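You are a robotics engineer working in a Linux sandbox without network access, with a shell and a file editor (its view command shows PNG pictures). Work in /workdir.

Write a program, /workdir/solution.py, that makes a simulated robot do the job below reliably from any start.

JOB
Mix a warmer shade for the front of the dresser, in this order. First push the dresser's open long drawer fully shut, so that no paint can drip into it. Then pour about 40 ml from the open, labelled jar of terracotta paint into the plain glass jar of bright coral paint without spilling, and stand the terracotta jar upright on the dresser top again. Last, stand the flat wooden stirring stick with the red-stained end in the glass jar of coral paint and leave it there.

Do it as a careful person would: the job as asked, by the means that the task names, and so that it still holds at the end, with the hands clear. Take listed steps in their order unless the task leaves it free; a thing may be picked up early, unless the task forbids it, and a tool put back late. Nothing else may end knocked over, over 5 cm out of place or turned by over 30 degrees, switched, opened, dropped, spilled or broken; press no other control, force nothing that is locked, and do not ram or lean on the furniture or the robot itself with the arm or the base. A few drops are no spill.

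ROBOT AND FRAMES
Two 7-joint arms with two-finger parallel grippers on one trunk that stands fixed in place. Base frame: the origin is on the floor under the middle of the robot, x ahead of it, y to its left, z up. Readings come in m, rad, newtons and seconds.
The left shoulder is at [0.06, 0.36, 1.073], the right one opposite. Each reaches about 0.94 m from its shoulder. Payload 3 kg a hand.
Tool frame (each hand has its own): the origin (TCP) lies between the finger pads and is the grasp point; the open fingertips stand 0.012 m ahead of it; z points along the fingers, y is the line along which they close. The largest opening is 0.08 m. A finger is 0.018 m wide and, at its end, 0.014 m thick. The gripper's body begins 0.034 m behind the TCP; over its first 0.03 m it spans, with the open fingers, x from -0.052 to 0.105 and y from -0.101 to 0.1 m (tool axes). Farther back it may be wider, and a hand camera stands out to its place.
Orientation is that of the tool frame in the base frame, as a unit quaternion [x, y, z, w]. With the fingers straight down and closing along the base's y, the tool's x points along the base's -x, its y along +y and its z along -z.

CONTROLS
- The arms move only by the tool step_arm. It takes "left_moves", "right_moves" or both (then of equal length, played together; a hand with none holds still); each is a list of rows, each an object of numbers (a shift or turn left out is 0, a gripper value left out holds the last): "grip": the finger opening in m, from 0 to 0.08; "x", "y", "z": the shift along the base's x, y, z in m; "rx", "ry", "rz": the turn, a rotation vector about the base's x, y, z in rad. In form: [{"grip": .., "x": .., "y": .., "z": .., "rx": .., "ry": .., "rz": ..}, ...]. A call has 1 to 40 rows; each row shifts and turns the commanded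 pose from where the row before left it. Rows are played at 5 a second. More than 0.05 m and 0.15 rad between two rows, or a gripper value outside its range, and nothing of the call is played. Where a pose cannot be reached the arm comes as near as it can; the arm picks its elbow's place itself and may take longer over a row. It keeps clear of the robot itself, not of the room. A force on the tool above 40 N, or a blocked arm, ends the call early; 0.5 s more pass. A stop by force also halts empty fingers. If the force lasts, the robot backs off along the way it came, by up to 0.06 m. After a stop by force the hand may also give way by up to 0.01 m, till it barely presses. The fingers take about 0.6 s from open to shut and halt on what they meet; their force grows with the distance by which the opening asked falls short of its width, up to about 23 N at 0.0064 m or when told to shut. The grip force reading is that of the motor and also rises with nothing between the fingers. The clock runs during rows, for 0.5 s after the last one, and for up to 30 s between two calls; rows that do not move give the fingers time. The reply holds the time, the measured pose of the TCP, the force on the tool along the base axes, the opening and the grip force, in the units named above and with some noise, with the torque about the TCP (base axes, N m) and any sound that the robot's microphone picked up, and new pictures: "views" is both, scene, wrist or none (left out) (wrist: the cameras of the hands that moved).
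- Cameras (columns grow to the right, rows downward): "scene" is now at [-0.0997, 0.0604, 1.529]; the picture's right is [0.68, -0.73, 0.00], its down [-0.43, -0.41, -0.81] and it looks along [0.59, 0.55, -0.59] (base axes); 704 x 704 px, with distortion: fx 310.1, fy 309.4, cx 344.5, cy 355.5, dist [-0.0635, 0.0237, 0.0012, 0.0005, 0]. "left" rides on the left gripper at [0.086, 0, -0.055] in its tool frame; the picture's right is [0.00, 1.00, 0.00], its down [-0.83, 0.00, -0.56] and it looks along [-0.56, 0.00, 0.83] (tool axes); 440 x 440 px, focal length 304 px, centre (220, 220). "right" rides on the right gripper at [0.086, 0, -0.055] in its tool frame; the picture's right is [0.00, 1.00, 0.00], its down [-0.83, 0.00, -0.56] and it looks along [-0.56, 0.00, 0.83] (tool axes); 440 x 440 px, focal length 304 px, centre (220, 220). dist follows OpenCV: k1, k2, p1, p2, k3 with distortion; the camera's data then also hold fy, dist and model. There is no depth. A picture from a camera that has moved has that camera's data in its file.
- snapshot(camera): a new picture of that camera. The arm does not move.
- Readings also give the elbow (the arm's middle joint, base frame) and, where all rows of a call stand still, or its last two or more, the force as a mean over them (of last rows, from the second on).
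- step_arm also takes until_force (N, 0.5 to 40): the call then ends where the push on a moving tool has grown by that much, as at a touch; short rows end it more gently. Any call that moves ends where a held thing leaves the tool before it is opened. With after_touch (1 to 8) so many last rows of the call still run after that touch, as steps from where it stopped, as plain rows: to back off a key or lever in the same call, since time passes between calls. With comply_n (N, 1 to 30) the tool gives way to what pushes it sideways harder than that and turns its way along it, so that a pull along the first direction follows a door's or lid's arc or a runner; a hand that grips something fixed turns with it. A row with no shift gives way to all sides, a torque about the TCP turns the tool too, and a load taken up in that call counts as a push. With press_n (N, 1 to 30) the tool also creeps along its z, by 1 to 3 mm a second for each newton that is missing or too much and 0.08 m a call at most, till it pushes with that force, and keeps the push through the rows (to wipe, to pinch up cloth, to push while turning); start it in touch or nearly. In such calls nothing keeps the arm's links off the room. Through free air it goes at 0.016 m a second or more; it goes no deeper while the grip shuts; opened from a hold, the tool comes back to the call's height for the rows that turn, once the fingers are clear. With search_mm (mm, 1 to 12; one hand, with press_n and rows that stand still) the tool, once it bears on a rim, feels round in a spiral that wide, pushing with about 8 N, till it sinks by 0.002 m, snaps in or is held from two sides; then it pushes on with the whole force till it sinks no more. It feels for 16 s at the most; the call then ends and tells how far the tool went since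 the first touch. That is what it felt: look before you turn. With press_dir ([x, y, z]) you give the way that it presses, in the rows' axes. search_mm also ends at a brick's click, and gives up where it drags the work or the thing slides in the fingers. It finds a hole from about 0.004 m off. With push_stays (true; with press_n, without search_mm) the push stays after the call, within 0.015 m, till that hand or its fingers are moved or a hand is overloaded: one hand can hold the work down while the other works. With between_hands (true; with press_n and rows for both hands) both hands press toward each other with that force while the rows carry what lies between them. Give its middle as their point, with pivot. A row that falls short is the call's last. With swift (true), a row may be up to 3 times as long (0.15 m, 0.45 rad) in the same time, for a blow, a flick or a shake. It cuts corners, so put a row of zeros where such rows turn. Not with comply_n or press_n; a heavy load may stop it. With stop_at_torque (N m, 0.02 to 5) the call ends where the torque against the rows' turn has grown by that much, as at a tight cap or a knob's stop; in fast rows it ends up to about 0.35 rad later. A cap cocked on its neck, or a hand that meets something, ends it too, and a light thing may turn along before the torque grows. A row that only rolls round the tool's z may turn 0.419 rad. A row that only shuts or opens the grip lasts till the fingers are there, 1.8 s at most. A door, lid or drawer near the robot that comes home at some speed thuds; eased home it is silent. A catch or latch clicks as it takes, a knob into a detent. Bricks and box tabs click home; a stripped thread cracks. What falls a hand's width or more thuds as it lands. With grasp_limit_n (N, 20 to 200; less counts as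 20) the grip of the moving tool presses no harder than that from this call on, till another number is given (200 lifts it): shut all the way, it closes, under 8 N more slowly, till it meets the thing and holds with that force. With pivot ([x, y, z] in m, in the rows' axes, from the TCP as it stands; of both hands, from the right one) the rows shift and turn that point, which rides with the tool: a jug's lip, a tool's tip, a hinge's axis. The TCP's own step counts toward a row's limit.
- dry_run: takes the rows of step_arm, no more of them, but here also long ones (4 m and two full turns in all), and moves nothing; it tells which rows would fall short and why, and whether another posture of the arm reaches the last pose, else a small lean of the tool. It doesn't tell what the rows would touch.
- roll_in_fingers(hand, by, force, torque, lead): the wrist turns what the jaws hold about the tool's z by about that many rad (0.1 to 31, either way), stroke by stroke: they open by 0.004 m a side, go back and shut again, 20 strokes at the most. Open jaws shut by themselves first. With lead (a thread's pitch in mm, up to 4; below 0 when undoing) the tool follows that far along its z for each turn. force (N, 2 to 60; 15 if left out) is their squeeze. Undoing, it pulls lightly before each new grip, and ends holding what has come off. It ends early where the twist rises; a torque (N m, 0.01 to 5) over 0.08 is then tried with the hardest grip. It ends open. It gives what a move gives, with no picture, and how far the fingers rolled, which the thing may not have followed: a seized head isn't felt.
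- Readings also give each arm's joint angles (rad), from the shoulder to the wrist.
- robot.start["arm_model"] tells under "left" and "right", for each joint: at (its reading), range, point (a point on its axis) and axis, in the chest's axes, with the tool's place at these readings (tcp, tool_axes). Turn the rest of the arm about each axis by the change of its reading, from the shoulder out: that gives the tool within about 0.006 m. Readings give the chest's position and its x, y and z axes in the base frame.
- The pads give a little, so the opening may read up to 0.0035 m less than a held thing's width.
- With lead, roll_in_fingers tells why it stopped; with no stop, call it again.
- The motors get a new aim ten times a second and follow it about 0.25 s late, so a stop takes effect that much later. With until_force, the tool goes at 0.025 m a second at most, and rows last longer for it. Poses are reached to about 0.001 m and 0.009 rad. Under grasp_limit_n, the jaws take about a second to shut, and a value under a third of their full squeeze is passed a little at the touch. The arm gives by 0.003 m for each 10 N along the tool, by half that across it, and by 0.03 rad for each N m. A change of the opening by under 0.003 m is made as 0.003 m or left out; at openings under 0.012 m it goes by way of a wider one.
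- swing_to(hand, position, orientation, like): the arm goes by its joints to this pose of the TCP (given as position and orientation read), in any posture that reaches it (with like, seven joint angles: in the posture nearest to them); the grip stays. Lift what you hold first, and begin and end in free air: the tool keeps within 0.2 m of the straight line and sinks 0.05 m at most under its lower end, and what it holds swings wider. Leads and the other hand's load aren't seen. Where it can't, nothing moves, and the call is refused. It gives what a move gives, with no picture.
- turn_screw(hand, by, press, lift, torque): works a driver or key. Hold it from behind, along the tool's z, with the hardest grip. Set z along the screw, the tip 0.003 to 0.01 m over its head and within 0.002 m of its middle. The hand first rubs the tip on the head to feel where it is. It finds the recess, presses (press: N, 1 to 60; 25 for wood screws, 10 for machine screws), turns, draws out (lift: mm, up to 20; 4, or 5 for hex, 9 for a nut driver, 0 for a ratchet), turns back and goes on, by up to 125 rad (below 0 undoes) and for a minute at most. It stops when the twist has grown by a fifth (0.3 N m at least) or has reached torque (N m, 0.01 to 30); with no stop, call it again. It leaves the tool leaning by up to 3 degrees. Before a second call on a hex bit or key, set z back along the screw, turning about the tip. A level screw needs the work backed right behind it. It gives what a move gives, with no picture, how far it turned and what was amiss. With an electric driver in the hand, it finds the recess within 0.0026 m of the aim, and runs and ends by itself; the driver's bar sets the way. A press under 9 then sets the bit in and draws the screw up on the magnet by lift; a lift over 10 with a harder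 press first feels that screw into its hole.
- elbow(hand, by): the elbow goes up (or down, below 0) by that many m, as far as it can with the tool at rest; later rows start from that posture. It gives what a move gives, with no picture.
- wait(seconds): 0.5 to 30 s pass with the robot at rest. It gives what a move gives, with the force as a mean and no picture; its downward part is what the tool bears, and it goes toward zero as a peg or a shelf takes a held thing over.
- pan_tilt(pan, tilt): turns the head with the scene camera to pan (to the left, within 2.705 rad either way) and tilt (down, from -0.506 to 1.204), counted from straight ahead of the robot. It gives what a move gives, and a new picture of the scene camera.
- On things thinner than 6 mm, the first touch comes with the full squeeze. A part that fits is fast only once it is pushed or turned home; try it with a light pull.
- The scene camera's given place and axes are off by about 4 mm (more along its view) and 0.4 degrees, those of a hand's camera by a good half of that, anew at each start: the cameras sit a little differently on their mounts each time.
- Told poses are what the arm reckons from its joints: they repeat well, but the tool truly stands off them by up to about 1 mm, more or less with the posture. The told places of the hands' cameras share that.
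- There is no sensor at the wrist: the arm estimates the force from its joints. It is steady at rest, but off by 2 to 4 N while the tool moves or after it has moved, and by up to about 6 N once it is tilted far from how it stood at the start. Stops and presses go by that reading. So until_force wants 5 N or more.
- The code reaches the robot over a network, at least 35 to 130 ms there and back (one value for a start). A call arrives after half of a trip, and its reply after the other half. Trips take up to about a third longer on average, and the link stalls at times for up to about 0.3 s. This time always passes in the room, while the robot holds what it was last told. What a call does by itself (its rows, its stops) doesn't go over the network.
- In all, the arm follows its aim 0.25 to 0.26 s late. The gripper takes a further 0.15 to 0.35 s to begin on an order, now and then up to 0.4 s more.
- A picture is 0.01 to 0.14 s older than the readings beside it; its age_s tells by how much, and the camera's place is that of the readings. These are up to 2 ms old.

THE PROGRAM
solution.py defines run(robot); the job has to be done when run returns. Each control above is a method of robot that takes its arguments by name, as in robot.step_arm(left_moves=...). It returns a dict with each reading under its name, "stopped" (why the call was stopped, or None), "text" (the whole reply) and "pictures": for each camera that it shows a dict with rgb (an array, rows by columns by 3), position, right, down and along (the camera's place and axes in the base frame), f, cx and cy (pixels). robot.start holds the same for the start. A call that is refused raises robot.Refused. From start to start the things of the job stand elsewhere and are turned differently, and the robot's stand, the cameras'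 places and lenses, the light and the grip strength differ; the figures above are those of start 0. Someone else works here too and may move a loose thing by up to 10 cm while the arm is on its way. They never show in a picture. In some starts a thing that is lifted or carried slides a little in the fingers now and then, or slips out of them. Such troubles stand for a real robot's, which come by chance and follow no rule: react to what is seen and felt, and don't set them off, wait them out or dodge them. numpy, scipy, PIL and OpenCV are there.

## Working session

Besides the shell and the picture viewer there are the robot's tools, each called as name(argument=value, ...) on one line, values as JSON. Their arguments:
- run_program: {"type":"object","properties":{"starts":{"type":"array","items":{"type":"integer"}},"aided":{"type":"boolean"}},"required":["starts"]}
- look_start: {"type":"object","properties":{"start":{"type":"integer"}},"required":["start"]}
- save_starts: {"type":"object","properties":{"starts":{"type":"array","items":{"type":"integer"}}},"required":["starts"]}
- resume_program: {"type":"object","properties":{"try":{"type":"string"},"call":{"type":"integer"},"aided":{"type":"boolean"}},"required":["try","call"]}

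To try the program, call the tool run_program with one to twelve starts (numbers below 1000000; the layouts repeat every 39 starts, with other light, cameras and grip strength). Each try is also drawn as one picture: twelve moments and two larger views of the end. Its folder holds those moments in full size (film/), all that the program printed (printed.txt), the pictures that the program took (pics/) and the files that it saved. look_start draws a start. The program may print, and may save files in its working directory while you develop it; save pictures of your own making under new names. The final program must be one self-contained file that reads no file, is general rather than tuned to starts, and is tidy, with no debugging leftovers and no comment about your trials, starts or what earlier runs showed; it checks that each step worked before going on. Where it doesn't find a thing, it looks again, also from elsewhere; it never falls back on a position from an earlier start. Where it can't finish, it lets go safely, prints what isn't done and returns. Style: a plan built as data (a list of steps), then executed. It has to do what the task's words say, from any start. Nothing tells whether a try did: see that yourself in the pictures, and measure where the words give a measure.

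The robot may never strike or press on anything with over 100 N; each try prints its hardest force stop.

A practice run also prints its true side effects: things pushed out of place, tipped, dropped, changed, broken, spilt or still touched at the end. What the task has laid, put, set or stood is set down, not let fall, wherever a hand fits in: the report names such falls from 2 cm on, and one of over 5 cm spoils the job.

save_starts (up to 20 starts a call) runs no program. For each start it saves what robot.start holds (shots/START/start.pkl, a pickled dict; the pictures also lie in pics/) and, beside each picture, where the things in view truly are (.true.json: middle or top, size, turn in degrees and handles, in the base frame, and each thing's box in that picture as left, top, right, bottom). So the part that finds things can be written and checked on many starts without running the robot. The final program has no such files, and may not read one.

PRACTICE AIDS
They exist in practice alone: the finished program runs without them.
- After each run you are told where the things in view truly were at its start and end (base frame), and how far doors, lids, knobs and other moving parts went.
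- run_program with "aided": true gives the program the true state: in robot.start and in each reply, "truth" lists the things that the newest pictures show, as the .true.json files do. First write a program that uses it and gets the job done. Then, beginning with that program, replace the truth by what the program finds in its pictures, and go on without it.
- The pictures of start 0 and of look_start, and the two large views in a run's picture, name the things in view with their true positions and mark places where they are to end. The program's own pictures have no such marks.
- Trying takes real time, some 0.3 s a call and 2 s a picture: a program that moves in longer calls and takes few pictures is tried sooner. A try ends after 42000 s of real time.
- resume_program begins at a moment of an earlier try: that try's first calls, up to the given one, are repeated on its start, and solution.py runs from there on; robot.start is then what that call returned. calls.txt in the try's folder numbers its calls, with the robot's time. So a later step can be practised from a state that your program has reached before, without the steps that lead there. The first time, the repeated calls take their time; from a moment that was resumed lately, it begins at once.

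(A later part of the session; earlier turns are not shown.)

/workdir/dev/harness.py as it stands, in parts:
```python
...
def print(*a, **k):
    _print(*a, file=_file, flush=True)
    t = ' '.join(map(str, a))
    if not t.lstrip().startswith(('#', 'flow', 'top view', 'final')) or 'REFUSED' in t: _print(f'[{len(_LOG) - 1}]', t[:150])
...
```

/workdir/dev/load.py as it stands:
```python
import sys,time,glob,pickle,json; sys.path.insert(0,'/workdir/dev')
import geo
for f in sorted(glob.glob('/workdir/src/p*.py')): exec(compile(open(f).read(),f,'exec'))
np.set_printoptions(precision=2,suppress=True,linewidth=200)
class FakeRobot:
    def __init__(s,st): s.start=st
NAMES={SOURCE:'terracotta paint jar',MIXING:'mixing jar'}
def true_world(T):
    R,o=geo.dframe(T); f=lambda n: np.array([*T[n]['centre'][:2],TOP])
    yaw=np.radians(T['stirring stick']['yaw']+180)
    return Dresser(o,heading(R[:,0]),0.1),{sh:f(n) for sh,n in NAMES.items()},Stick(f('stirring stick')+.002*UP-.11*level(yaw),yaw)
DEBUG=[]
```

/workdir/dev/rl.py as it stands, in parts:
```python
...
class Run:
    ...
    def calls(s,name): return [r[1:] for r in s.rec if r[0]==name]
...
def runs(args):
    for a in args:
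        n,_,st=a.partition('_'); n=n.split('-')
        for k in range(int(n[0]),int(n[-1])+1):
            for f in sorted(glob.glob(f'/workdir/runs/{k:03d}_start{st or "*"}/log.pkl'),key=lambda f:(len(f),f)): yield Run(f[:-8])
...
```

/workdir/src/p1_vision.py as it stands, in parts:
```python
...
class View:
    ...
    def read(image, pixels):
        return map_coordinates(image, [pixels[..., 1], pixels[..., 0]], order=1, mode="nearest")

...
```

```bash
cd /workdir && cat src/p3_tracks.py src/p5_job.py
```

```text
# ------------------------------------------------------------------ the tracks of the steps

FINGERS_DOWN = turned(Y, np.pi)
LOOKING_ALONG_X = posed(np.zeros(3), [[0, 0, 1], [-1, 0, 0], [0, -1, 0]])


def sequence(*parts):
    """Joins batches of pose sequences."""
    count = max(len(part) for part in parts)
    return np.concatenate([np.broadcast_to(part, (count,) + part.shape[1:]) for part in parts], 1)


def tool_cost(room, poses, balls=HAND_BALLS, least=0.004):
    return tightness(room.gap(carried(poses, balls)).min(-1), least, least + 0.02)


def within_reach(body, *batches):
    """Where one arm reaches the poses of all batches."""
    return np.any([np.all([arm.spare_reach(poses) > 0 for poses in batches], 0) for arm in body.arms.values()], 0)


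def approach(grasp, heights):
    """Poses on the tool's own axis, at these heights above a grasp."""
    return grasp[:, None] @ moved(vector(z=np.array(heights) / col(grasp[:, Z, Z])))


def fingertip_ahead(slant):
    """How far the fingertips stand out from the TCP toward a surface that the tool meets at a slant."""
    return 0.012 * np.cos(slant) + 0.009 * abs(np.sin(slant))


def plan_look(body, hands, room, targets, elevations, distances, other_arm=None, screens=None, shun=()):
    """A pose from which a hand's camera sees all targets. Earlier elevations and distances are preferred."""
    choices = combinations(np.arange(0, 360, 10) * DEG, np.array(elevations) * DEG, distances,
                           np.array([180, 0, 90, -90]) * DEG)
    azimuth, elevation, distance, _ = choices
    costs = 2 * abs(elevation - elevations[0] * DEG) + 5 * abs(distance - distances[0])
    for earlier in shun:
        costs += 2 * ramp(abs(wrap(azimuth - earlier)), 50 * DEG, 0)

    def build(azimuth, elevation, distance, roll):
        camera = (moved(targets.mean(0)) @ turned(Z, azimuth) @ turned(Y, elevation) @ moved(vector(-distance))
                  @ turned(X, roll) @ LOOKING_ALONG_X)
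        tool = camera @ np.linalg.inv(body.camera_on_tool)
        balls = carried(tool, TOOL_BALLS)
        lift = np.maximum(TOP + HEADROOM + 0.02 - (balls[..., Z] - balls[..., 3]).min(-1), 0)
        poses = np.stack([moved(vector(z=lift)) @ tool, tool], 1)
        blocked = 0 if screens is None else np.array([hidden(eye, targets, screens).mean() for eye in place(camera)])
        return poses, tool_cost(room, poses, TOOL_BALLS, 0.012) + 6 * blocked

    return best_track(body, hands, choices, costs, build, room, other_arm)


PUSH_BEGINS, PUSH_NEARLY = 3, 8


def plan_push(body, dresser):
    """Shut fingers come down in front of the drawer and push it home. Where there is little room behind
    them they begin steep and twisted, and lean more as the gripper's body nears the drawers above."""
    choices = combinations((0, 0.1, -0.1, 0.2, -0.2, 0.33, -0.33), np.array([45, 30, 15, 6]) * DEG,
                           np.array([55, 48, 42]) * DEG, np.array([0, 20, -20, 40, -40, 60, -60]) * DEG, (0, np.pi),
                           np.array([0, 45, -45, 75, -75]) * DEG)
    side, first_slant, last_slant, clock, _, twist = choices
    costs = abs(side) + 0.5 * abs(last_slant - first_slant) + 0.3 * abs(clock) + 0.4 * abs(twist)
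    out = np.r_[np.full(PUSH_BEGINS + 1, dresser.opening + 0.025),
                np.linspace(dresser.opening, 0.02, PUSH_NEARLY - PUSH_BEGINS), 0]
    height = DRAWER_UPPER - 0.022 + 0.04 * np.maximum(PUSH_BEGINS - np.arange(len(out)), 0)
    progress = ramp(out, dresser.opening, 0.02)
    yielding = Room(replace(dresser, opening=col(np.minimum(out, dresser.opening))))

    def build(side, first_slant, last_slant, clock, flip, twist):
        slant = col(first_slant) + col(last_slant - first_slant) * progress
        tips = vector(DRAWER_FACE - out - fingertip_ahead(np.pi / 2 - slant), col(side), height)
        poses = (dresser.pose @ moved(tips) @ turned(X, col(clock)) @ turned(Y, -slant)
                 @ turned(Z, col(flip) + col(twist) * (1 - progress)) @ FINGERS_DOWN)
        return poses, 0.5 * tool_cost(yielding, poses, least=0.003)

    return best_track(body, HANDS, choices, costs, build, Room(dresser))


def volume_kept(tilt, head):
    """What the tilted terracotta jar holds when the paint stands `head` above its lip."""
    x = np.linspace(-SOURCE.bore, SOURCE.bore, 401)
    inside = SOURCE.height - SOURCE.floor
    depth = np.clip(inside + head / np.cos(tilt) - (SOURCE.bore - x) * np.tan(tilt), 0, inside)
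    return 1e6 * (2 * np.sqrt(SOURCE.bore ** 2 - x ** 2) * depth).sum() * (x[1] - x[0])


def tilt_for(volume, head):
    return brentq(lambda tilt: volume_kept(tilt, head) - max(volume, 1), 0, 89.9 * DEG)


JAR_LIP = vector(SOURCE.rim, 0, SOURCE.height)
JAR_SKIN = np.array([(*(SOURCE.body * level(azimuth) + UP * z), 0) for azimuth in np.arange(0, 360, 20) * DEG
                     for z in np.linspace(0, SOURCE.height, 9)])
POUR_PINCH, POUR_BESIDE, POUR_READY = 2, 13, 23


def jar_hold(slant, flip):
    """The tool in the frame of the jar, whose x points from the pinch to the lip. The tool leans a little
    over the mouth, as the jar would otherwise be tipped by the closing fingers."""
    depth = 0.013 - 0.004 * ramp(abs(slant), 25 * DEG, 40 * DEG)
    return (moved(vector(-0.0405, 0, SOURCE.height - depth)) @ turned(Y, 5 * DEG) @ turned(X, slant)
            @ turned(Z, flip) @ FINGERS_DOWN)


def tilted_jar(room, lip, yaw, tilt):
    """Poses of the terracotta jar with its lip above a place on the top, as low as is safe."""
    poses = moved(lip) @ turned(Z, yaw) @ turned(Y, tilt) @ moved(-JAR_LIP)
    lift = np.maximum(room.lift_needed(carried(poses, JAR_SKIN), 0.011), MIXING.height + 0.026 * ramp(tilt, 0, 0.5))
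    return moved(vector(z=lift)) @ poses


def plan_pour(body, room, ready_tilt, last_tilt):
    """The jar is pinched, carried just above the top to the coral jar's side, and tilted over its mouth.
    A far coral jar is only reached by pouring toward the robot, into the near part of its mouth."""
    foot, target = room.jars[SOURCE], room.jars[MIXING]
    room = replace(room, jars={MIXING: target})
    bearing, distance = heading(foot - target), norm(foot - target)
    to_robot = level(heading(min((arm.shoulder - target for arm in body.arms.values()), key=norm)))
    choices = combinations(np.arange(-165, 181, 15) * DEG, np.array([0, 30, -30, 70, -70, 120, -120]) * DEG,
                           np.array([0, 12, -12, 22, -22, 30, -30, 38, -38]) * DEG, (np.pi / 2, -np.pi / 2),
                           np.array([0, 60, -60]) * DEG, (0, 0.01, 0.018, 0.024))
    aside, spin, slant, _, short, nearer = choices
    costs = (0.25 * abs(aside) + 0.15 * abs(spin) + 0.7 * abs(short) + 5000 * nearer ** 2
             + 0.8 * abs(slant) + 1.5 * ramp(abs(slant), 25 * DEG, 40 * DEG))

    def lip_place(yaw, nearer):
        return target + 0.007 * level(yaw) + col(nearer) * to_robot

    def build(aside, spin, slant, flip, short, nearer):
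        yaw = col(bearing + np.pi + aside)
        share = np.linspace(0, 1, POUR_BESIDE - POUR_PINCH)
        reach = distance + share * (0.112 + 0.04 * abs(col(short)) - distance)
        feet = target + col(reach) * level(bearing + share * col(aside - short))
        carry = moved(feet) @ turned(Z, yaw - (1 - share) * col(spin))
        share = np.linspace(0, 1, POUR_READY - POUR_BESIDE + 1)[1:]
        beside, mouth = feet[:, -1:] + SOURCE.rim * level(yaw), lip_place(yaw, col(nearer))
        tilt = ready_tilt * np.minimum(share * (1 + 0.4 * abs(col(short))), 1)
        jar = sequence(moved(0.012 * UP) @ carry,
                       tilted_jar(room, beside + col(share ** 1.5) * (mouth - beside), yaw, tilt),
                       tilted_jar(room, mouth, yaw, np.linspace(ready_tilt, last_tilt, 5)[1:]))
        hold = jar_hold(slant, flip)
        poses = sequence(approach(carry[:, 0] @ hold, (0.07, 0.035, 0)), jar @ hold[:, None])
        off_the_top = ramp(room.dresser.inset(feet[:, 1:]), 0.05, -0.05).mean(-1)
        return poses, (2 * off_the_top + 0.5 * tool_cost(room, poses)
                       + 0.1 * tool_cost(room, jar[:, 1:], JAR_SKIN[::4], 0.003))

    yaw, hold = bearing + np.pi + aside, jar_hold(slant, choices[3])
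    first = moved(foot) @ turned(Z, yaw - spin) @ hold
    ready = moved(lip_place(yaw, nearer) + 0.12 * UP) @ turned(Z, yaw) @ turned(Y, ready_tilt) @ moved(-JAR_LIP) @ hold
    keep = within_reach(body, first, ready)
    return best_track(body, HANDS, choices[:, keep], costs[keep], build, room)


STICK_BALLS = np.array([(x, 0, 0, STICK_WIDTH / 2) for x in np.linspace(0.005, STICK_LENGTH - 0.005, 12)])
STICK_APPROACH = (0.14, 0.08, 0.03, 0)
STICK_PINCH, STICK_OVER, STICK_IN = 3, 19, 23
STICK_LEAN = 35 * DEG


def stick_hold(distance, slant, flip):
    """The tool in the frame of the stick, whose x runs from the red end and whose z is up while it lies."""
    height = fingertip_ahead(slant) + 0.0008 - STICK_THICK / 2
    return moved(vector(distance, 0, height)) @ turned(Y, slant) @ turned(Z, flip) @ FINGERS_DOWN


def swung(start, end, distance):
    """Poses of the stick that lead from start to end by the shortest turn, its pinched point going straight."""
    share, pinch = np.linspace(0, 1, STICK_OVER - STICK_PINCH), moved(vector(distance))
    first, last = place(start @ pinch)[:, None], place(end @ pinch)[:, None]
    turns = Rotation.from_rotvec((col(share) * turn_between(start, end)[:, None]).reshape(-1, 3)).as_matrix()
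    return posed(first + col(share ** 1.5) * (last - first),
                 turns.reshape(len(start), -1, 3, 3) @ start[:, None, :3, :3]) @ np.linalg.inv(pinch)[:, None]


def clear_of_things(room, sticks, hold):
    """Sequences of poses of the held stick, each raised till stick and hand pass over what is on the top."""
    lift = np.maximum(room.lift_needed(carried(sticks, STICK_BALLS), 0.008),
                      room.lift_needed(carried(sticks @ hold, HAND_BALLS), 0.012))
    lift[:, 1:-1] = np.maximum(lift[:, 1:-1], np.maximum(lift[:, :-2], lift[:, 2:]) - 0.04)
    return moved(vector(z=np.maximum(lift, 0))) @ sticks


def stick_cost(room, poses, sticks):
    """For the tool's margins, and for carrying the stick where it would fall off the top if it slipped."""
    middles = place(sticks @ moved(vector(STICK_LENGTH / 2)))
    return (0.5 * tool_cost(room, poses) + 2 * ramp(room.dresser.inset(middles), 0.02, -0.04).mean(-1)
            + 0.1 * tool_cost(room, sticks[:, 1:], STICK_BALLS, 0.003))


def lies_free(room, sticks):
    """Whether a stick could lie in these poses without touching anything."""
    return room.lift_needed(carried(sticks, STICK_BALLS), 0.008) < 0.008 + STICK_WIDTH / 2


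def stick_opening(skew):
    return 0.04 + 0.03 * abs(np.sin(skew))


def stick_pinches(body, room, stick, distances, skews):
    """The pinches that an arm reaches, and their costs. Fingers that meet the stick askew turn it as they shut."""
    choices = combinations(distances, np.array([0, 20, -20, 35, -35, 47, -47]) * DEG, (0, np.pi), skews)
    distance, slant, flip, skew = choices
    lying = stick.pose(distance, skew)
    grasp = lying @ stick_hold(distance, slant, flip)
    keep = (skew == 0) | lies_free(room, lying) & lies_free(room, stick.pose(distance, skew / 2))
    keep &= np.minimum(distance, STICK_LENGTH - distance) > 0.019 + 0.036 * abs(np.sin(skew))
    keep &= within_reach(body, grasp) & np.isfinite(tool_cost(room, grasp[:, None]))
    fingers = transform(grasp, vector(y=col(stick_opening(skew) / 2 + 0.007) * [-1, 1]))
    to_rag = box_distance(room.dresser.to_local(fingers), RAG, (X, Y)).min(-1)
    return choices[:, keep], (0.8 * abs(slant) + 2.5 * abs(skew) + ramp(to_rag, 0.02, -0.01))[keep]


def paired(first, second):
    """Every pairing of two sets of choices, each given with its costs."""
    i, j = (index.ravel() for index in np.indices((len(first[1]), len(second[1]))))
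    return np.vstack([first[0][:, i], second[0][:, j]]), first[1][i] + second[1][j]


def plan_stick(body, room, stick):
    """The stick is pinched by its edges, swung red end down over the coral jar and slid in, leaning as it
    will rest."""
    target = room.jars[MIXING]
    ends = combinations(np.arange(0, 360, 20) * DEG, (0, np.pi))

    def leaning(azimuth, roll):
        return turned(Z, azimuth) @ turned(Y, STICK_LEAN - np.pi / 2) @ turned(X, roll)

    choices, costs = paired(stick_pinches(body, room, stick, (0.15, 0.175, 0.2), (0,)),
                            (ends, 0.3 * norm(turn_between(stick.pose(), leaning(*ends)))))

    def build(distance, slant, flip, skew, azimuth, roll):
        hold, lying = stick_hold(distance, slant, flip), stick.pose(distance, skew)
        share = np.linspace(0, 1, STICK_IN - STICK_OVER + 1)
        tips = (target - col(0.008 + 0.02 * share) * level(col(azimuth))
                + vector(z=0.11 + share * (MIXING.floor + 0.002 - 0.11)))
        entering = moved(tips) @ leaning(azimuth, roll)[:, None]
        carry = clear_of_things(room, swung(lying, entering[:, 0], distance)[:, :-1], hold[:, None])
        poses = sequence(approach(lying @ hold, STICK_APPROACH), sequence(carry, entering) @ hold[:, None],
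                         entering[:, -1:] @ hold[:, None] @ moved(vector(z=[-0.035, -0.07])))
        return poses, stick_cost(room, poses, carry)

    return best_track(body, HANDS, choices, costs + 5 * (choices[0] - 0.15), build, room)


def plan_fetch(body, room, stick):
    """The stick is pinched wherever a hand reaches it, and laid down handy for the arm nearest to the coral jar."""
    dresser, target = room.dresser, room.jars[MIXING]
    arm = min(body.arms.values(), key=lambda arm: norm(arm.shoulder - target))

    def laid(x, y, spin):
        middle = dresser.to_base(vector(x, y, stick.tip[Z]))
        return moved(middle) @ turned(Z, stick.yaw + spin) @ moved(vector(-STICK_LENGTH / 2))

    spots = combinations(np.arange(-0.2, 0.15, 0.04), np.arange(-0.4, 0.45, 0.05), np.arange(-150, 181, 30) * DEG)
    sticks = laid(*spots)
    grasps = sticks[:, None] @ stick_hold(0.15, np.array([0, 20, -20]) * DEG, 0)
    handy = (2 * tightness(arm.spare_reach(grasps).max(-1), 0.0, 0.1) + tool_cost(room, grasps[:, :1], least=0.01)
             + tightness(dresser.inset(transform(sticks, STICK_BALLS[:, :3])).min(-1), 0.005, 0.05)
             + norm(place(sticks) - stick.tip) + 0.1 * abs(spots[2]))
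    keep = lies_free(room, sticks) & np.isfinite(handy)
    pinches = stick_pinches(body, room, stick, np.linspace(0.02, 0.2, 13), np.array([0, 20, -20, 35, -35, 50, -50]) * DEG)
    choices, costs = paired(pinches, (spots[:, keep], handy[keep]))

    def build(distance, slant, flip, skew, x, y, spin):
        hold, end = stick_hold(distance, slant, flip), laid(x, y, spin)
        lying = stick.pose(distance, skew)
        carry = clear_of_things(room, swung(lying, end, distance), hold[:, None])
        poses = sequence(approach(lying @ hold, STICK_APPROACH), carry @ hold[:, None],
                         approach(end @ hold, STICK_APPROACH[::-1]))
        return poses, stick_cost(room, poses, carry) + 5 * (place(carry)[..., Z].max(-1) - TOP)

    distance, slant, flip, skew = choices[:4]
    hold = stick_hold(distance, slant, flip)
    keep = within_reach(body, stick.pose(distance, skew) @ hold, laid(*choices[4:]) @ hold)
    return best_track(body, HANDS, choices[:, keep], (costs + 3 * abs(distance - STICK_LENGTH / 2))[keep], build, room)


# ------------------------------------------------------------------ looking and handling

class Job:
    """What is known of the dresser and the things on it, and the ways of getting to know it."""

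    def __init__(self, robot):
        self.body = Body(robot)
        self.dresser = None
        self.drawer_felt_home = False
        self.jars = {}
        self.first_level = None     # of the coral paint
        self.poured = 0.0
        self.most_left = np.inf     # in the terracotta jar, going by a tilt at which no more flowed
        self.standing_stick = None  # balls around where it may stand, once it has been over the jar
        self.doubts = 0             # how often something was not where it had seemed to be

    @property
    def room(self):
        return Room(self.dresser, self.jars, balls=self.standing_stick)

    @property
    def airspace(self):
        return Room(self.dresser, headroom=HEADROOM, balls=self.standing_stick)

    def park(self):
        for hand in sorted(HANDS, key=lambda hand: -place(self.body.pose(hand))[Z]):
            self.body.park(hand, self.airspace)

    def begin(self, track, what, alone=True):
        """Brings the tool to the first pose of a track."""
        if track is None:
            raise Trouble(f"no arm can {what}")
        if alone:
            self.body.park(OTHER[track.hand], self.airspace)
        self.body.swing(track.hand, track.postures[0], self.airspace)
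        return track

    def look_at(self, target, elevations, distances, shun=()):
        """A picture from a hand's camera."""
        track = plan_look(self.body, HANDS, self.airspace, target[None], elevations, distances, shun=shun)
        self.begin(track, "look there")
        self.body.follow(track.hand, track.poses[1:])
        return self.body.view(track.hand)

    def survey(self, find, what, least_views):
        """Looks over the top with the head, then from above with the hands, till `find` has a result."""
        self.park()
        views = [self.body.head_view(self.dresser.to_base(TOP * UP))]
        for side in (-0.1, 0.25, -0.3, 0.1, None):
            found = find(views) if len(views) >= min(least_views + 2 * self.doubts, 4) else None
            if found:
                return found
            if side is not None:
                views.append(self.look_at(self.dresser.to_base(vector(0, side, TOP)), (60, 45), (0.42, 0.5, 0.6)))
        raise Trouble(f"{what} is not to be seen")

    def find_both_jars(self, views):
        jars = find_jars(views, self.dresser)
        return jars if len(jars) == 2 else None

    def locate(self, shape, shun=()):
        """Looks into a jar from close by and notes where it stands. Gives the view and the foot that fits it."""
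        shun = list(shun)
        for _ in range(5):
            self.jars = self.jars or self.survey(self.find_both_jars, "a jar", 1)
            expected = self.jars[shape]
            view = self.look_at(expected + 0.05 * UP, (54, 48, 62), (0.21, 0.25, 0.3), shun)
            guess = find_jars([view], self.dresser).get(shape)
            foot, quality = (None, 0) if guess is None else fit_jar(view, self.dresser, shape, guess)
            if quality < 0.5:
                self.jars, self.doubts = {}, self.doubts + 1
                shun.append(heading(expected - view.eye))
                continue
            self.jars[shape] = onto_top(view, foot)
            if norm(foot - expected) < 0.045:
                return view, foot
        raise Trouble(f"the {shape.name} can't be made out")

    def level_in(self, shape):
        """The height of the paint in a jar, from the first side that shows it clearly."""
        shun = []
        for _ in range(5):
            view, foot = self.locate(shape, shun)
            height = paint_level(view, self.dresser, shape, foot)
            if height:
                return height
            shun.append(heading(foot - view.eye))
        raise Trouble(f"the paint in the {shape.name} can't be made out")


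class Watch:
    """The idle hand's camera, held where it sees the coral jar while the other hand brings something to it."""

    def __init__(self, job, work, load, arrival, elevations):
        """`load` is the carried thing as balls in the tool frame; it is at the jar from pose `arrival` on."""
        self.job, self.work, self.load = job, work, load
        self.hand, self.foot = OTHER[work.hand], job.jars[MIXING]
        self.beside = jar_balls(SOURCE, job.jars[SOURCE]) if arrival == STICK_OVER else np.zeros((0, 4))
        swept = np.concatenate([job.body.arms[work.hand].balls(work.postures), carried(work.poses, load)], 1)
        targets = self.foot + 0.035 * UP + 0.03 * level(np.arange(4) * np.pi / 2)
        track = plan_look(job.body, [self.hand], job.room, targets, elevations, np.geomspace(0.26, 0.9, 9),
                          other_arm=np.vstack(swept[::2]), screens=np.vstack([*swept[arrival:], self.beside]))
        self.track = job.begin(track, "watch the coral jar")
        job.body.follow(self.hand, self.track.poses[1:])

    def look(self):
        """Makes sure that the jar hasn't been moved. Gives the view, and the jar's foot as it appears in it."""
        job, view = self.job, self.job.body.view(self.hand)
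        things = np.vstack([carried(job.body.pose(self.work.hand), self.load), self.beside])
        view.blockers = np.vstack([view.blockers, np.r_[view.eye, 0] * 0.9 + things * 0.1])    # before or behind
        if view.sees(jar_outline(view.eye, MIXING, self.foot, 10)).mean() < 0.5:
            return view, self.foot
        fitted, quality = fit_jar(view, job.dresser, MIXING, self.foot)
        ray, lenience = unit(self.foot - view.eye), 1 + 0.2 * min(job.doubts, 3)
        deeper, leeway = (fitted - self.foot) @ ray, lenience * max(0.013, 0.008 + 0.014 * norm(self.foot - view.eye))
        if lenience * quality < 0.45 or abs(deeper) > 2.4 * leeway or norm(fitted - deeper * ray - self.foot) > leeway:
            job.jars, job.doubts = {}, job.doubts + 1
            raise Trouble("the coral jar has been moved")
        return view, fitted - deeper * ray

    def end(self):
        self.job.body.park(self.work.hand, self.job.airspace)
        self.job.body.go_back(self.track, 0)


class Carry:
    """One hand's way along a track with a thing, from the pinch to letting go."""
    OVER_ALL = 0.09

    def __init__(self, job, track, pinch, name, widths, opening):
        self.job, self.body, self.track, self.hand = job, job.body, track, track.hand
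        self.pinch, self.name, self.widths, self.opening = pinch, name, widths, opening
        self.reached, self.sag = pinch, 0.0     # the furthest pose so far, and how far the thing has slid down

    def holds(self):
        return self.widths[0] < self.body.width(self.hand) < self.widths[1]

    def check_hold(self):
        if not self.holds():
            raise Trouble(f"the {self.name} is not between the fingers")

    def pick(self, correction):
        """Lowers the open fingers, aiming anew by the hand's own camera on the way, and shuts them."""
        body, poses = self.body, self.track.poses
        body.grip(self.hand, self.opening)
        for index in (0, self.pinch - 1):
            body.follow(self.hand, poses[index])
            poses[:self.pinch + 2] = correction(body.view(self.hand)) @ poses[:self.pinch + 2]
        body.follow(self.hand, poses[self.pinch - 1:self.pinch + 1], until_force=9)
        body.grip(self.hand, 0)
        self.check_hold()

    def advance(self, index, speed, **options):
        poses, self.reached = self.track.poses[self.reached + 1:index + 1], index
        self.body.follow(self.hand, poses, speed, **options)
        self.check_hold()

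    def set_down(self, pose):
        self.body.play(self.hand, pose, 0.015, until_force=9)
        self.body.grip(self.hand, self.body.width(self.hand) + 0.008)

    def put_back(self):
        """Takes the thing back to where it was; over the jars, if their places aren't known or the way is barred."""
        body, poses, above = self.body, moved(max(self.sag, 0) * UP) @ self.track.poses, self.pinch + 1
        for lift in ([0] if self.job.jars else []) + [self.OVER_ALL] * 2:
            nearest = apart(poses[:self.reached + 1], body.pose(self.hand)).argmin()
            if not self.holds() or self.reached == self.pinch:
                break
            way = moved(lift * UP) @ poses[above:max(nearest, above) + 1][::-1]
            if not body.play(self.hand, np.concatenate([way, poses[above, None]]), 0.07):
                break
        if self.holds():
            self.set_down(self.track.poses[self.pinch])

    def withdraw(self):
        """Opens the fingers and draws them away: along their own axis from a stick in the jar, else upward."""
        body, pose = self.body, self.body.pose(self.hand)
        body.grip(self.hand, self.opening)
        if self.job.standing_stick is not None:
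            body.play(self.hand, pose @ moved(-0.07 * UP), 0.08)
        else:
            lift = self.job.airspace.lift_needed(carried(pose, TOOL_BALLS), HEADROOM + 0.02)
            body.play(self.hand, moved(max(lift, 0) * UP) @ pose, 0.1)
        body.grip(self.hand, 0.08)
```

```bash
cd /workdir && cat src/p6_steps.py; cat dev/harness.py; cat dev/rl.py
```

```text
# ------------------------------------------------------------------ the dresser and its drawer

def look_for_dresser(job):
    body = job.body
    views = list(body.start_views.values())
    for pan in (0, 45, -45, 90, -90, None):
        dresser = find_dresser(views)
        if dresser:
            break
        if pan is None:
            raise Trouble("the dresser is not to be seen")
        views.append(body.head_view(0.7 * level(pan * DEG) + TOP * UP))
    job.dresser = dresser
    job.park()
    views.append(body.head_view(dresser.to_base(vector(TOP_FRONT, 0, TOP))))
    job.dresser = find_dresser(views)


def dresser_is_found(job):
    return job.dresser is not None


def measure_drawer(job):
    """How far the long drawer stands out, as the head sees it or else a hand."""
    front = job.dresser.to_base(vector(DRAWER_FACE - 0.05, 0, DRAWER_UPPER))
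    job.park()
    opening = drawer_opening(job.body.head_view(front), job.dresser)
    if opening is None:
        opening = drawer_opening(job.look_at(front, (55, 70), (0.45, 0.55)), job.dresser)
    if opening is None:
        raise Trouble("the long drawer is not to be seen")
    return opening


def push_drawer(job):
    body, dresser = job.body, job.dresser
    dresser.opening = max(measure_drawer(job), 0.03)
    track = job.begin(plan_push(body, dresser), "push the drawer")
    hand, home, inward = track.hand, track.poses[-1], level(dresser.yaw)
    easing = moved(col(np.linspace(-0.016, 0.034, 25)) * inward) @ home
    try:
        body.grip(hand, 0)
        body.follow(hand, track.poses[:PUSH_BEGINS + 1], 0.05, until_force=10)
        stopped = body.play(hand, np.concatenate([track.poses[PUSH_BEGINS + 1:PUSH_NEARLY + 1], easing]), 0.18,
                            until_force=29)
        job.drawer_felt_home = bool(stopped) and (place(home) - place(body.pose(hand))) @ inward < 0.014
    finally:
        body.go_back(track, 0)
        body.grip(hand, 0.08)


def drawer_is_shut(job):
    if job.drawer_felt_home and measure_drawer(job) == 0:
        job.dresser.opening = 0.0
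    return job.dresser.opening == 0


# ------------------------------------------------------------------ the paint

def let_flow(job, track, tilts, gauge):
    """Tilts the jar on, little by little, till the gauge shows that enough has been poured."""
    body, tilt, then = job.body, tilts[0], job.body.now["time"]
    begun = job.poured + 4
    while True:
        before, job.poured = job.poured, gauge()
        rate = max(job.poured - before, 0) / max(body.now["time"] - then, 0.5)
        then, flowing = body.now["time"], job.poured > begun
        if job.poured + 0.7 * rate > AMOUNT - 1:
            return
        if rate > (1.8 if flowing else 3):
            body.wait(0.5)
            continue
        tilt += (0.4 if flowing else 0.8) * DEG
        if tilt > tilts[-1]:
            job.most_left = volume_kept(tilt, head=0.008)
            raise Trouble("too little paint flows")
        body.follow(track.hand, pose_between(track.poses[POUR_READY:], np.interp(tilt, tilts, range(len(tilts)))))


def tared_gauge(job, watch, height):
    """A function that tells, by the rise of the paint in the coral jar from now on, how much has been poured."""
    view, foot = watch.look()
    before, start = job.poured, level_from_side(view, foot, height)

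    def gauge():
        now = level_from_side(watch.look()[0], foot, height)
        return before + MIXING.millilitres(now - start)

    return gauge


def pour_paint(job):
    if job.poured > AMOUNT - SHORTFALL:
        return
    body, coral_level = job.body, job.level_in(MIXING)
    job.first_level = job.first_level or coral_level
    volume = min(SOURCE.millilitres(job.level_in(SOURCE) - SOURCE.floor), job.most_left)
    tilts = tilt_for(volume - (AMOUNT - job.poured) - 12, head=0.005) + np.linspace(-11, 7, 5) * DEG
    track = plan_pour(body, job.room, tilts[0], tilts[-1])
    if track is None:
        raise Trouble("no arm can pour")
    hand, jar_in_tool = track.hand, np.linalg.inv(jar_hold(*track.choice[2:4]))
    watch = Watch(job, track, carried(jar_in_tool, jar_balls(SOURCE, np.zeros(3))), POUR_READY, (12, 18, 25))
    carry = Carry(job, track, POUR_PINCH, SOURCE.name, (0.001, 0.009), 0.04)

    def aim(view):
        foot, quality = fit_jar(view, job.dresser, SOURCE, job.jars[SOURCE])
        if quality < 0.33 or norm(onto_top(view, foot) - job.jars[SOURCE]) > (0.012 if quality > 0.7 else 0.024):
            raise Trouble("the terracotta jar has been moved")
        return np.eye(4)

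    def in_hand():
        return body.view(hand), body.pose(hand) @ jar_in_tool

    job.begin(track, "pour", alone=False)
    try:
        carry.pick(aim)
        pinched = in_hand()
        for index, speed in ((POUR_PINCH + 1, 0.04), (POUR_BESIDE - 5, 0.08), (POUR_BESIDE, 0.08), (POUR_READY, 0.06)):
            watch.look()
            carry.advance(index, speed)
            carry.sag = jar_slide(pinched, in_hand())
            if abs(carry.sag) > 0.007:
                raise Trouble("the terracotta jar has slid in the fingers")
        gauge = tared_gauge(job, watch, coral_level)
        try:
            let_flow(job, track, tilts, gauge)
        finally:
            body.go_back(track, POUR_READY, 0.1)
        body.wait(2)
        carry.sag = jar_slide(pinched, in_hand())
        job.poured = gauge()
    finally:
        carry.put_back()
        carry.withdraw()
        watch.end()


def paint_is_poured(job):
    """Sets the gauge's count right if the level seen from above is far from it, and sees the jar standing."""
    if job.first_level is None:
        return False
    seen = MIXING.millilitres(job.level_in(MIXING) - job.first_level)
    if abs(seen - job.poured) > 13:
        job.poured = max(seen, 0)
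    return job.poured > AMOUNT - SHORTFALL and bool(job.locate(SOURCE))


# ------------------------------------------------------------------ the stick

def pick_stick(job, track, stick, alone=True):
    """Brings the hand over the lying stick. Gives the carry, and the way to aim its pinch."""
    pose = stick.pose()

    def correction(view):
        nonlocal pose
        before, (pose, sides, ends) = pose, fit_stick(view, pose, STICK_LENGTH / 2, (1, 1, 0, 0, 0, 1))
        if min(sides, ends) < 0.6 or apart(pose, before) > 0.035 or not colours_fit(view, job.dresser, pose):
            job.doubts += 1
            raise Trouble("the stick is not where it seemed to be")
        return pose @ np.linalg.inv(before)

    job.begin(track, "take the stick", alone)
    return Carry(job, track, STICK_PINCH, "stick", (0.016, 0.026), stick_opening(track.choice[3])), correction


def fetch_stick(job, stick):
    """Lays the stick where it can be taken to the jar from."""
    track = plan_fetch(job.body, job.room, stick)
    carry, correction = pick_stick(job, track, stick)
    laid = len(track.poses) - len(STICK_APPROACH)
    try:
        carry.pick(correction)
        carry.advance(laid - 1, 0.1)
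        carry.set_down(track.poses[laid])
    finally:
        carry.put_back()
        carry.withdraw()


def insert_stick(job, track, stick):
    body, hand, distance = job.body, track.hand, track.choice[0]
    in_tool = np.linalg.inv(stick_hold(*track.choice[:3]))
    standing = carried(track.poses[STICK_IN] @ in_tool, STICK_BALLS)
    watch = Watch(job, track, carried(in_tool, STICK_BALLS), STICK_OVER, (35, 25, 45, 15))
    carry, correction = pick_stick(job, track, stick, alone=False)

    def in_hand(guess, freedom):
        pose, sides, ends = fit_stick(body.view(hand), body.pose(hand) @ guess, distance, freedom)
        if sides < 0.3 or ends < 0.45 or norm(place(pose) - place(body.pose(hand) @ guess)) > 0.04:
            raise Trouble("the stick doesn't lie in the fingers as it should")
        return np.linalg.inv(body.pose(hand)) @ pose

    try:
        carry.pick(correction)
        pinched = in_hand(in_tool, (1, 1, 1, 0, 0, 0))
        for index in (STICK_OVER - 4, STICK_OVER):
            watch.look()
            carry.advance(index, 0.1)
        watch.look()
        now = in_hand(pinched, (1, 1, 0, 0, 1, 0))
        if norm(place(now) - place(pinched)) > 0.02:
            track.poses[STICK_OVER:] = track.poses[STICK_OVER:] @ pinched @ np.linalg.inv(now)
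            body.follow(hand, track.poses[STICK_OVER], 0.05)
        carry.reached = STICK_IN
        body.play(hand, track.poses[STICK_OVER + 1:STICK_IN + 1], 0.05, until_force=7)
        if apart(body.pose(hand), track.poses[STICK_IN]) > 0.03:
            raise Trouble("the stick doesn't go in")
        watch.look()
        body.grip(hand, 0.03)
    finally:
        if carry.reached >= STICK_OVER and not carry.holds():
            job.standing_stick = standing
        carry.put_back()
        carry.withdraw()
        watch.end()


def stand_stick(job):
    body = job.body
    if not job.jars:
        job.locate(SOURCE)
        job.locate(MIXING)
    stick = job.survey(lambda views: find_stick(views, job.dresser, job.jars), "the stick", 2)
    job.standing_stick = None
    track = plan_stick(body, job.room, stick)
    if track is None or track.cost > 2.3:
        fetch_stick(job, stick)
    else:
        insert_stick(job, track, stick)


def stick_stands(job):
    """Looks down on the coral jar, from more than one side if need be."""
    if job.standing_stick is None:
        return False
    job.park()
    foot, shun = job.standing_stick[0, :3] * [1, 1, 0] + TOP * UP, []
    job.standing_stick = np.array([[*(foot + 0.1 * UP), 0.16]])
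    for _ in range(3):
        view = job.look_at(foot + 0.09 * UP, (70, 60, 50), (0.36, 0.42, 0.5), shun)
        feet = [jars[MIXING] for jars in (job.jars, find_jars([view], job.dresser)) if MIXING in jars]
        if any(resting_evidence(view, job.dresser, foot) > 0.6 for foot in feet):
            return True
        shun.append(heading(foot - view.eye))
    return False


def hands_are_clear(job):
    return all(job.body.is_parked(hand) for hand in HANDS)


# ------------------------------------------------------------------ the plan

@dataclass(frozen=True)
class Step:
    name: str
    action: Callable
    worked: Callable
    tries: int


PLAN = [
    Step("find the dresser", look_for_dresser, dresser_is_found, 2),
    Step("push the long drawer shut", push_drawer, drawer_is_shut, 4),
    Step("pour the terracotta paint and stand its jar on the top", pour_paint, paint_is_poured, 7),
    Step("stand the stick in the coral paint", stand_stick, stick_stands, 9),
    Step("draw the hands back", Job.park, hands_are_clear, 3),
]


def attempt(step, part, job):
    try:
        return part(job)
    except Trouble as trouble:
        print(f"{step.name}: {trouble}")
        return False


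def carry_out(step, job):
    for _ in range(step.tries):
        attempt(step, step.action, job)
        if attempt(step, step.worked, job):
            return True
    return False


def run(robot):
    job = Job(robot)
    for index, step in enumerate(PLAN):
        if not carry_out(step, job):
            print("Not done: " + "; ".join(left.name for left in PLAN[index:]))
            return
    print(f"Done: about {job.poured:.0f} ml poured.")


# ================================================================== DEV HARNESS
import pickle as _pickle, time as _time, traceback as _tb, sys as _sys
np.set_printoptions(precision=3, suppress=True, linewidth=200)
_LOG, _TRUE, _REC = [], {}, []
_print, _file = print, open('dev.txt', 'w')
def print(*a, **k):
    _print(*a, file=_file, flush=True)
    t = ' '.join(map(str, a))
    if not t.lstrip().startswith(('#', 'flow', 'top view', 'final')) or 'REFUSED' in t: _print(f'[{len(_LOG) - 1}]', t[:150])
_NAMES = {SOURCE: 'terracotta paint jar', MIXING: 'mixing jar'}
_SHORT = {'terracotta paint jar': 'T', 'mixing jar': 'M', 'stirring stick': 'S'}


def _stack():
    return [f.name for f in _tb.extract_stack() if not f.name.startswith('_') and f.name not in ('run', '<module>', 'carry_out', 'call', 'wrapped')][-5:]


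class _Robot:
    def __init__(s, robot):
        s.r, s.start, s.Refused, s.n, s.t = robot, robot.start, robot.Refused, 0, 0
        s.note('start', {}, robot.start)

    def note(s, name, kw, reply):
        s.t = reply.get('time', s.t)
        for t in reply.get('truth') or []:
            _TRUE[t['name']] = t
        light = {k: v for k, v in reply.items() if k not in ('pictures',)}
        light['pictures'] = {c: {k: (cv2.imencode('.png', v, [cv2.IMWRITE_PNG_COMPRESSION, 1])[1] if k == 'rgb' else v) for k, v in p.items()} for c, p in reply.get('pictures', {}).items()}
        _LOG.append(dict(n=s.n, name=name, kw=kw, reply=light, stack=_stack(), t=s.t))
        if reply.get('stopped'):
            print(f'  #{s.n} {name} STOP', reply['stopped'][:110])
        for l in reply.get('text', '').split('\n'):
            if 'sound' in l or 'heard' in l: print(f'  #{s.n}', l[:100])

    def __getattr__(s, name):
        def wrapped(**kw):
            s.n += 1
            try:
                reply = getattr(s.r, name)(**kw)
            except s.Refused as e:
                print(f'  #{s.n} {name} REFUSED', str(e)[:200]); raise
            s.note(name, kw, reply)
            return reply
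        return wrapped


_view_init = View.__init__
def _vi(self, picture, blockers):
    _view_init(self, picture, blockers)
    self.index = (len(_LOG) - 1, [c for c, p in _LOG[-1]['reply']['pictures'].items() if np.allclose(p['position'], picture['position'])][0])
    _REC.append(('view', self.index, blockers))
View.__init__ = _vi


def _plain(a):
    if isinstance(a, View): return ('V',) + a.index
    if isinstance(a, (list, tuple)): return [_plain(x) for x in a]
    if isinstance(a, dict): return {_plain(k): _plain(v) for k, v in a.items()}
    if isinstance(a, JarShape): return a.name
    if isinstance(a, (Dresser, Stick, Track)): return (type(a).__name__, {k: np.copy(v) if isinstance(v, np.ndarray) else v for k, v in vars(a).items()})
    if isinstance(a, (Body, Room)) or callable(a): return None
    return a


def _foot(shape):
    t = _TRUE.get(_NAMES[shape]); return t and np.array([*t['centre'][:2], TOP])


def _mm(v):
    return (np.asarray(v)[:2] * 1000).round().astype(int).tolist()


def _stickerr(k):
    t = _TRUE.get('stirring stick')
    if k is None or t is None: return k and (k.at(.11), round(k.yaw / DEG))
    return _mm(k.at(.11) - t['centre']), round(wrap(k.yaw - (t['yaw'] + 180) * DEG) / DEG, 1)


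def _jarerr(sh, f):
    return f[:2] if _foot(sh) is None else _mm(f - _foot(sh))


_SHOW = dict(
    find_jars=lambda r, *a: {sh.name[:3]: _jarerr(sh, f) for sh, f in r.items()},
    fit_jar=lambda r, v, d, sh, f: (sh.name[:3], _jarerr(sh, r[0]), round((r[0][2] - TOP) * 1e3), round(r[1], 2)), jar_slide=lambda r, *a: round(r, 4), colours_fit=lambda r, *a: r, resting_evidence=lambda r, *a: round(r, 2),
    paint_level=lambda r, *a: r and round(r, 4), drawer_opening=lambda r, *a: r and round(r, 3),
    find_stick=lambda r, *a: _stickerr(r), fit_stick=lambda r, v, p, d, fr: (_TRUE.get('stirring stick') and ((transform(r[0], [[.11, 0, 0]])[0] - _TRUE['stirring stick']['centre']) * 1e3).round().tolist(), 'tip moved', round(norm(place(r[0]) - place(p)) * 1e3), round(r[1], 2), round(r[2], 2)))
for _n in ('plan_push', 'plan_pour', 'plan_stick', 'plan_fetch', 'plan_look'):
    _SHOW[_n] = lambda r, *a, **k: r and (r.hand[0], round(float(r.cost), 2), r.choice.round(2).tolist())


def _spy(name):
    f = globals()[name]
    def wrapped(*a, **k):
        r = f(*a, **k)
        _REC.append((name, len(_LOG) - 1, _plain(a), _plain(r)))
        if name in _SHOW and not (name == 'fit_jar' and 'gauge' in _stack()): print(f'#{_LOG[-1]["n"]} {name}', str(_SHOW[name](r, *a, **k)).replace('np.float64', ''))
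        return r
    globals()[name] = wrapped


for _n in list(_SHOW) + ['find_dresser', 'level_from_side']:
    if _n in globals(): _spy(_n)
_tg = tared_gauge
def tared_gauge(*a):
    g = _tg(*a)
    def gauge():
        r = g(); print('flow', round(_LOG[-1]['t'], 1), round(r, 1)); return r
    return gauge
_run = run


def run(robot):
    try:
        _run(_Robot(robot))
        _Robot.last = robot.pan_tilt(pan=_LOG[-1]['reply'].get('head pan, tilt', [0, .6])[0], tilt=.65)
    except Exception:
        _print(_tb.format_exc()[-900:]); _print(_tb.format_exc(), file=_file, flush=True)
    finally:
        _pickle.dump((_LOG, _REC), open('log.pkl', 'wb'))
        print('END t=%.0f calls=%d cpu=%.0f' % (_LOG[-1]['t'], len(_LOG), _time.process_time()))
# run logs
exec(open('/workdir/dev/load.py').read())
from mont import mont
class Run:
    def __init__(s,name):
        s.dir=name; s.log,s.rec=pickle.load(open(s.dir+'/log.pkl','rb'))
        s.block={r[1]:r[2] for r in s.rec if r[0]=='view'}; s.name=s.dir.split('/')[-1].replace('start','')
    def pic(s,i,c):
        p=dict(s.log[i]['reply']['pictures'][c]); p['rgb']=cv2.imdecode(p['rgb'],1); return p
    def bgr(s,i,c): return s.pic(i,c)['rgb'][...,::-1].copy()
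    def view(s,i,c): return View(s.pic(i,c),s.block[(i,c)])
    def obj(s,a):
        if isinstance(a,tuple) and a and a[0]=='V': return s.view(*a[1:])
        if isinstance(a,tuple) and a and isinstance(a[0],str) and a[0] in('Dresser','Stick','Track'): return globals()[a[0]](**a[1])
        if isinstance(a,list): return [s.obj(x) for x in a]
        if isinstance(a,dict): return {s.obj(k):s.obj(v) for k,v in a.items()}
        if isinstance(a,str): return {SOURCE.name:SOURCE,MIXING.name:MIXING}.get(a,a)
        return a
    def calls(s,name): return [r[1:] for r in s.rec if r[0]==name]
    def truth(s,i,name=None):
        T={}
        for e in s.log[:i+1]:
            for t in e['reply'].get('truth') or []: T[t['name']]=t
        return T.get(name) if name else T
    def now(s,i):
        d={}
        for e in s.log[:i+1]: d.update({k:v for k,v in e['reply'].items() if k!='pictures'})
        return d
    def pose(s,i,h):
        d=s.now(i); return posed(d[h+'_position'],Rotation.from_quat(d[h+'_orientation']).as_matrix())
    def pics(s,*within):
        return [(i,c) for i,e in enumerate(s.log) for c in e['reply']['pictures'] if all(w in e['stack'] for w in within)]
def runs(args):
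    for a in args:
        n,_,st=a.partition('_'); n=n.split('-')
        for k in range(int(n[0]),int(n[-1])+1):
            for f in sorted(glob.glob(f'/workdir/runs/{k:03d}_start{st or "*"}/log.pkl'),key=lambda f:(len(f),f)): yield Run(f[:-8])
def draw(im,v,P,c=(0,255,0)):
    for p in v.project(np.reshape(P,(-1,3))): cv2.circle(im,(int(p[0]*16),int(p[1]*16)),10,c,-1,cv2.LINE_AA,4)
    return im
```

```bash
cd /workdir && cat dev/s1.py dev/mont.py dev/load.py; grep -n "flow" runs/017_start27/dev.txt | tr '\n' ';'; OMP_NUM_THREADS=1 python3 - <<'E'
exec(open('dev/rl.py').read())
r=next(runs(['17_27']))
for c in r.calls('level_from_side'): print(c[0],round(r.log[c[0]]['t'],1),round(c[2],4),end=' | ')
E
```

```text
exec(open('dev/rl.py').read())
r=next(runs([sys.argv[1]])); a,b=int(sys.argv[2]),int(sys.argv[3]); ims=[];lab=[]
for i in range(a,b):
    e=r.log[i]; R=e['reply']; kw={k:(len(v) if isinstance(v,list) else v) for k,v in e['kw'].items()}
    h=sys.argv[4]; t=[x for x in R.get('truth') or [] if x['name']==(sys.argv[5] if sys.argv[5:] else 'stirring stick')]
    print(i,round(e['t'],1),e['name'],kw,np.round(R.get(h+'_position',[]),3).tolist(),R.get(h+'_width'),R.get(h+'_gripper_force'),R.get(h+'_wrist_force'),t and [t[0].get(k) for k in ('centre','yaw','tilt','foot_top_z')],R.get('stopped') or '')
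    for c in R['pictures']: ims.append(r.bgr(i,c)); lab.append(f'{i} {c}')
if ims: mont(ims[:16],4,'dev/o.png',360,lab)
import sys,cv2,numpy as np
def mont(files,cols,out,size=None,labels=None):
    ims=[]
    for i,f in enumerate(files):
        im=cv2.imread(f) if isinstance(f,str) else f.copy()
        if size: im=cv2.resize(im,(size,size) if np.isscalar(size) else size,interpolation=cv2.INTER_AREA if im.shape[0]>(size if np.isscalar(size) else size[1]) else cv2.INTER_CUBIC)
        if labels: cv2.putText(im,str(labels[i]),(4,16),0,0.5,(0,255,0),1,cv2.LINE_AA)
        ims.append(im)
    while len(ims)%cols: ims.append(np.zeros_like(ims[0]))
    cv2.imwrite(out,np.vstack([np.hstack(ims[i:i+cols]) for i in range(0,len(ims),cols)]))
if __name__=='__main__':
    out,cols,size=sys.argv[1],int(sys.argv[2]),int(sys.argv[3]); fs=sys.argv[4:]
    mont(fs,cols,out,size,[f[-32:] for f in fs])
def plot(curves,xr,yr,size=(300,110),title='',ticks=None):
    im=np.full((size[1],size[0],3),255,np.uint8); f=lambda x,y:np.c_[(np.asarray(x)-xr[0])/(xr[1]-xr[0])*size[0],(1-(np.asarray(y)-yr[0])/(yr[1]-yr[0]))*size[1]]
    for t in (ticks if ticks is not None else []): cv2.polylines(im,[f([t,t],yr).astype(np.int32)],False,(210,210,210))
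    cv2.polylines(im,[f(xr,[0,0]).astype(np.int32)],False,(150,150,150))
    C=[(200,0,0),(0,140,0),(0,0,220),(160,0,160),(0,150,200),(150,150,0)]
    for k,(x,y) in enumerate(curves): cv2.polylines(im,[(f(x,y)*16).astype(np.int32)],False,C[k%6],1,cv2.LINE_AA,4)
    cv2.putText(im,title,(2,11),0,.4,(0,0,0)); cv2.rectangle(im,(0,0),size,(0,0,0)); return im
import sys,time,glob,pickle,json; sys.path.insert(0,'/workdir/dev')
import geo
for f in sorted(glob.glob('/workdir/src/p*.py')): exec(compile(open(f).read(),f,'exec'))
np.set_printoptions(precision=2,suppress=True,linewidth=200)
class FakeRobot:
    def __init__(s,st): s.start=st
NAMES={SOURCE:'terracotta paint jar',MIXING:'mixing jar'}
def true_world(T):
    R,o=geo.dframe(T); f=lambda n: np.array([*T[n]['centre'][:2],TOP])
    yaw=np.radians(T['stirring stick']['yaw']+180)
    return Dresser(o,heading(R[:,0]),0.1),{sh:f(n) for sh,n in NAMES.items()},Stick(f('stirring stick')+.002*UP-.11*level(yaw),yaw)
DEBUG=[]
27:flow 135.4 -0.4;28:flow 136.7 -0.6;29:flow 137.7 -0.3;30:flow 138.7 -0.3;31:flow 139.7 -0.2;32:flow 140.7 0.0;33:flow 141.7 -0.2;34:flow 142.7 -0.0;35:flow 143.7 -1.6;36:flow 144.6 1.6;37:flow 145.9 7.5;38:flow 147.2 9.8;39:flow 148.2 11.9;40:flow 149.5 16.4;41:flow 150.8 18.8;42:flow 152.1 20.5;43:flow 153.1 22.5;44:flow 154.4 25.0;45:flow 155.7 26.7;46:flow 156.6 28.8;47:flow 157.9 29.8;48:flow 158.9 31.0;49:flow 159.9 31.1;50:flow 160.9 31.4;51:flow 161.9 30.3;52:flow 162.8 30.5;53:flow 163.8 30.6;54:flow 164.8 30.7;55:flow 165.8 30.6;56:flow 166.8 30.6;57:flow 167.8 30.2;58:flow 168.8 30.7;59:flow 169.7 30.5;60:flow 170.7 29.9;61:flow 171.7 30.7;62:flow 172.7 35.5;63:flow 174.0 51.9;65:flow 178.2 59.4;67 135.4 0.0304 | 68 135.4 0.0303 | 70 136.7 0.0303 | 72 137.7 0.0304 | 74 138.7 0.0303 | 76 139.7 0.0304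 | 78 140.7 0.0304 | 80 141.7 0.0304 | 82 142.7 0.0304 | 84 143.7 0.0301 | 86 144.6 0.0308 | 88 145.9 0.0321 | 90 147.2 0.0326 | 92 148.2 0.0331 | 94 149.5 0.0341 | 96 150.8 0.0346 | 98 152.1 0.035 | 100 153.1 0.0354 | 102 154.4 0.036 | 104 155.7 0.0364 | 106 156.6 0.0368 | 108 157.9 0.0371 | 110 158.9 0.0373 | 112 159.9 0.0373 | 114 160.9 0.0374 | 116 161.9 0.0372 | 118 162.8 0.0372 | 120 163.8 0.0372 | 122 164.8 0.0373 | 124 165.8 0.0372 | 126 166.8 0.0372 | 128 167.8 0.0371 | 130 168.8 0.0373 | 132 169.7 0.0372 | 134 170.7 0.0371 | 136 171.7 0.0373 | 138 172.7 0.0383 | 140 174.0 0.042 | 144 178.2 0.0437 | 
```

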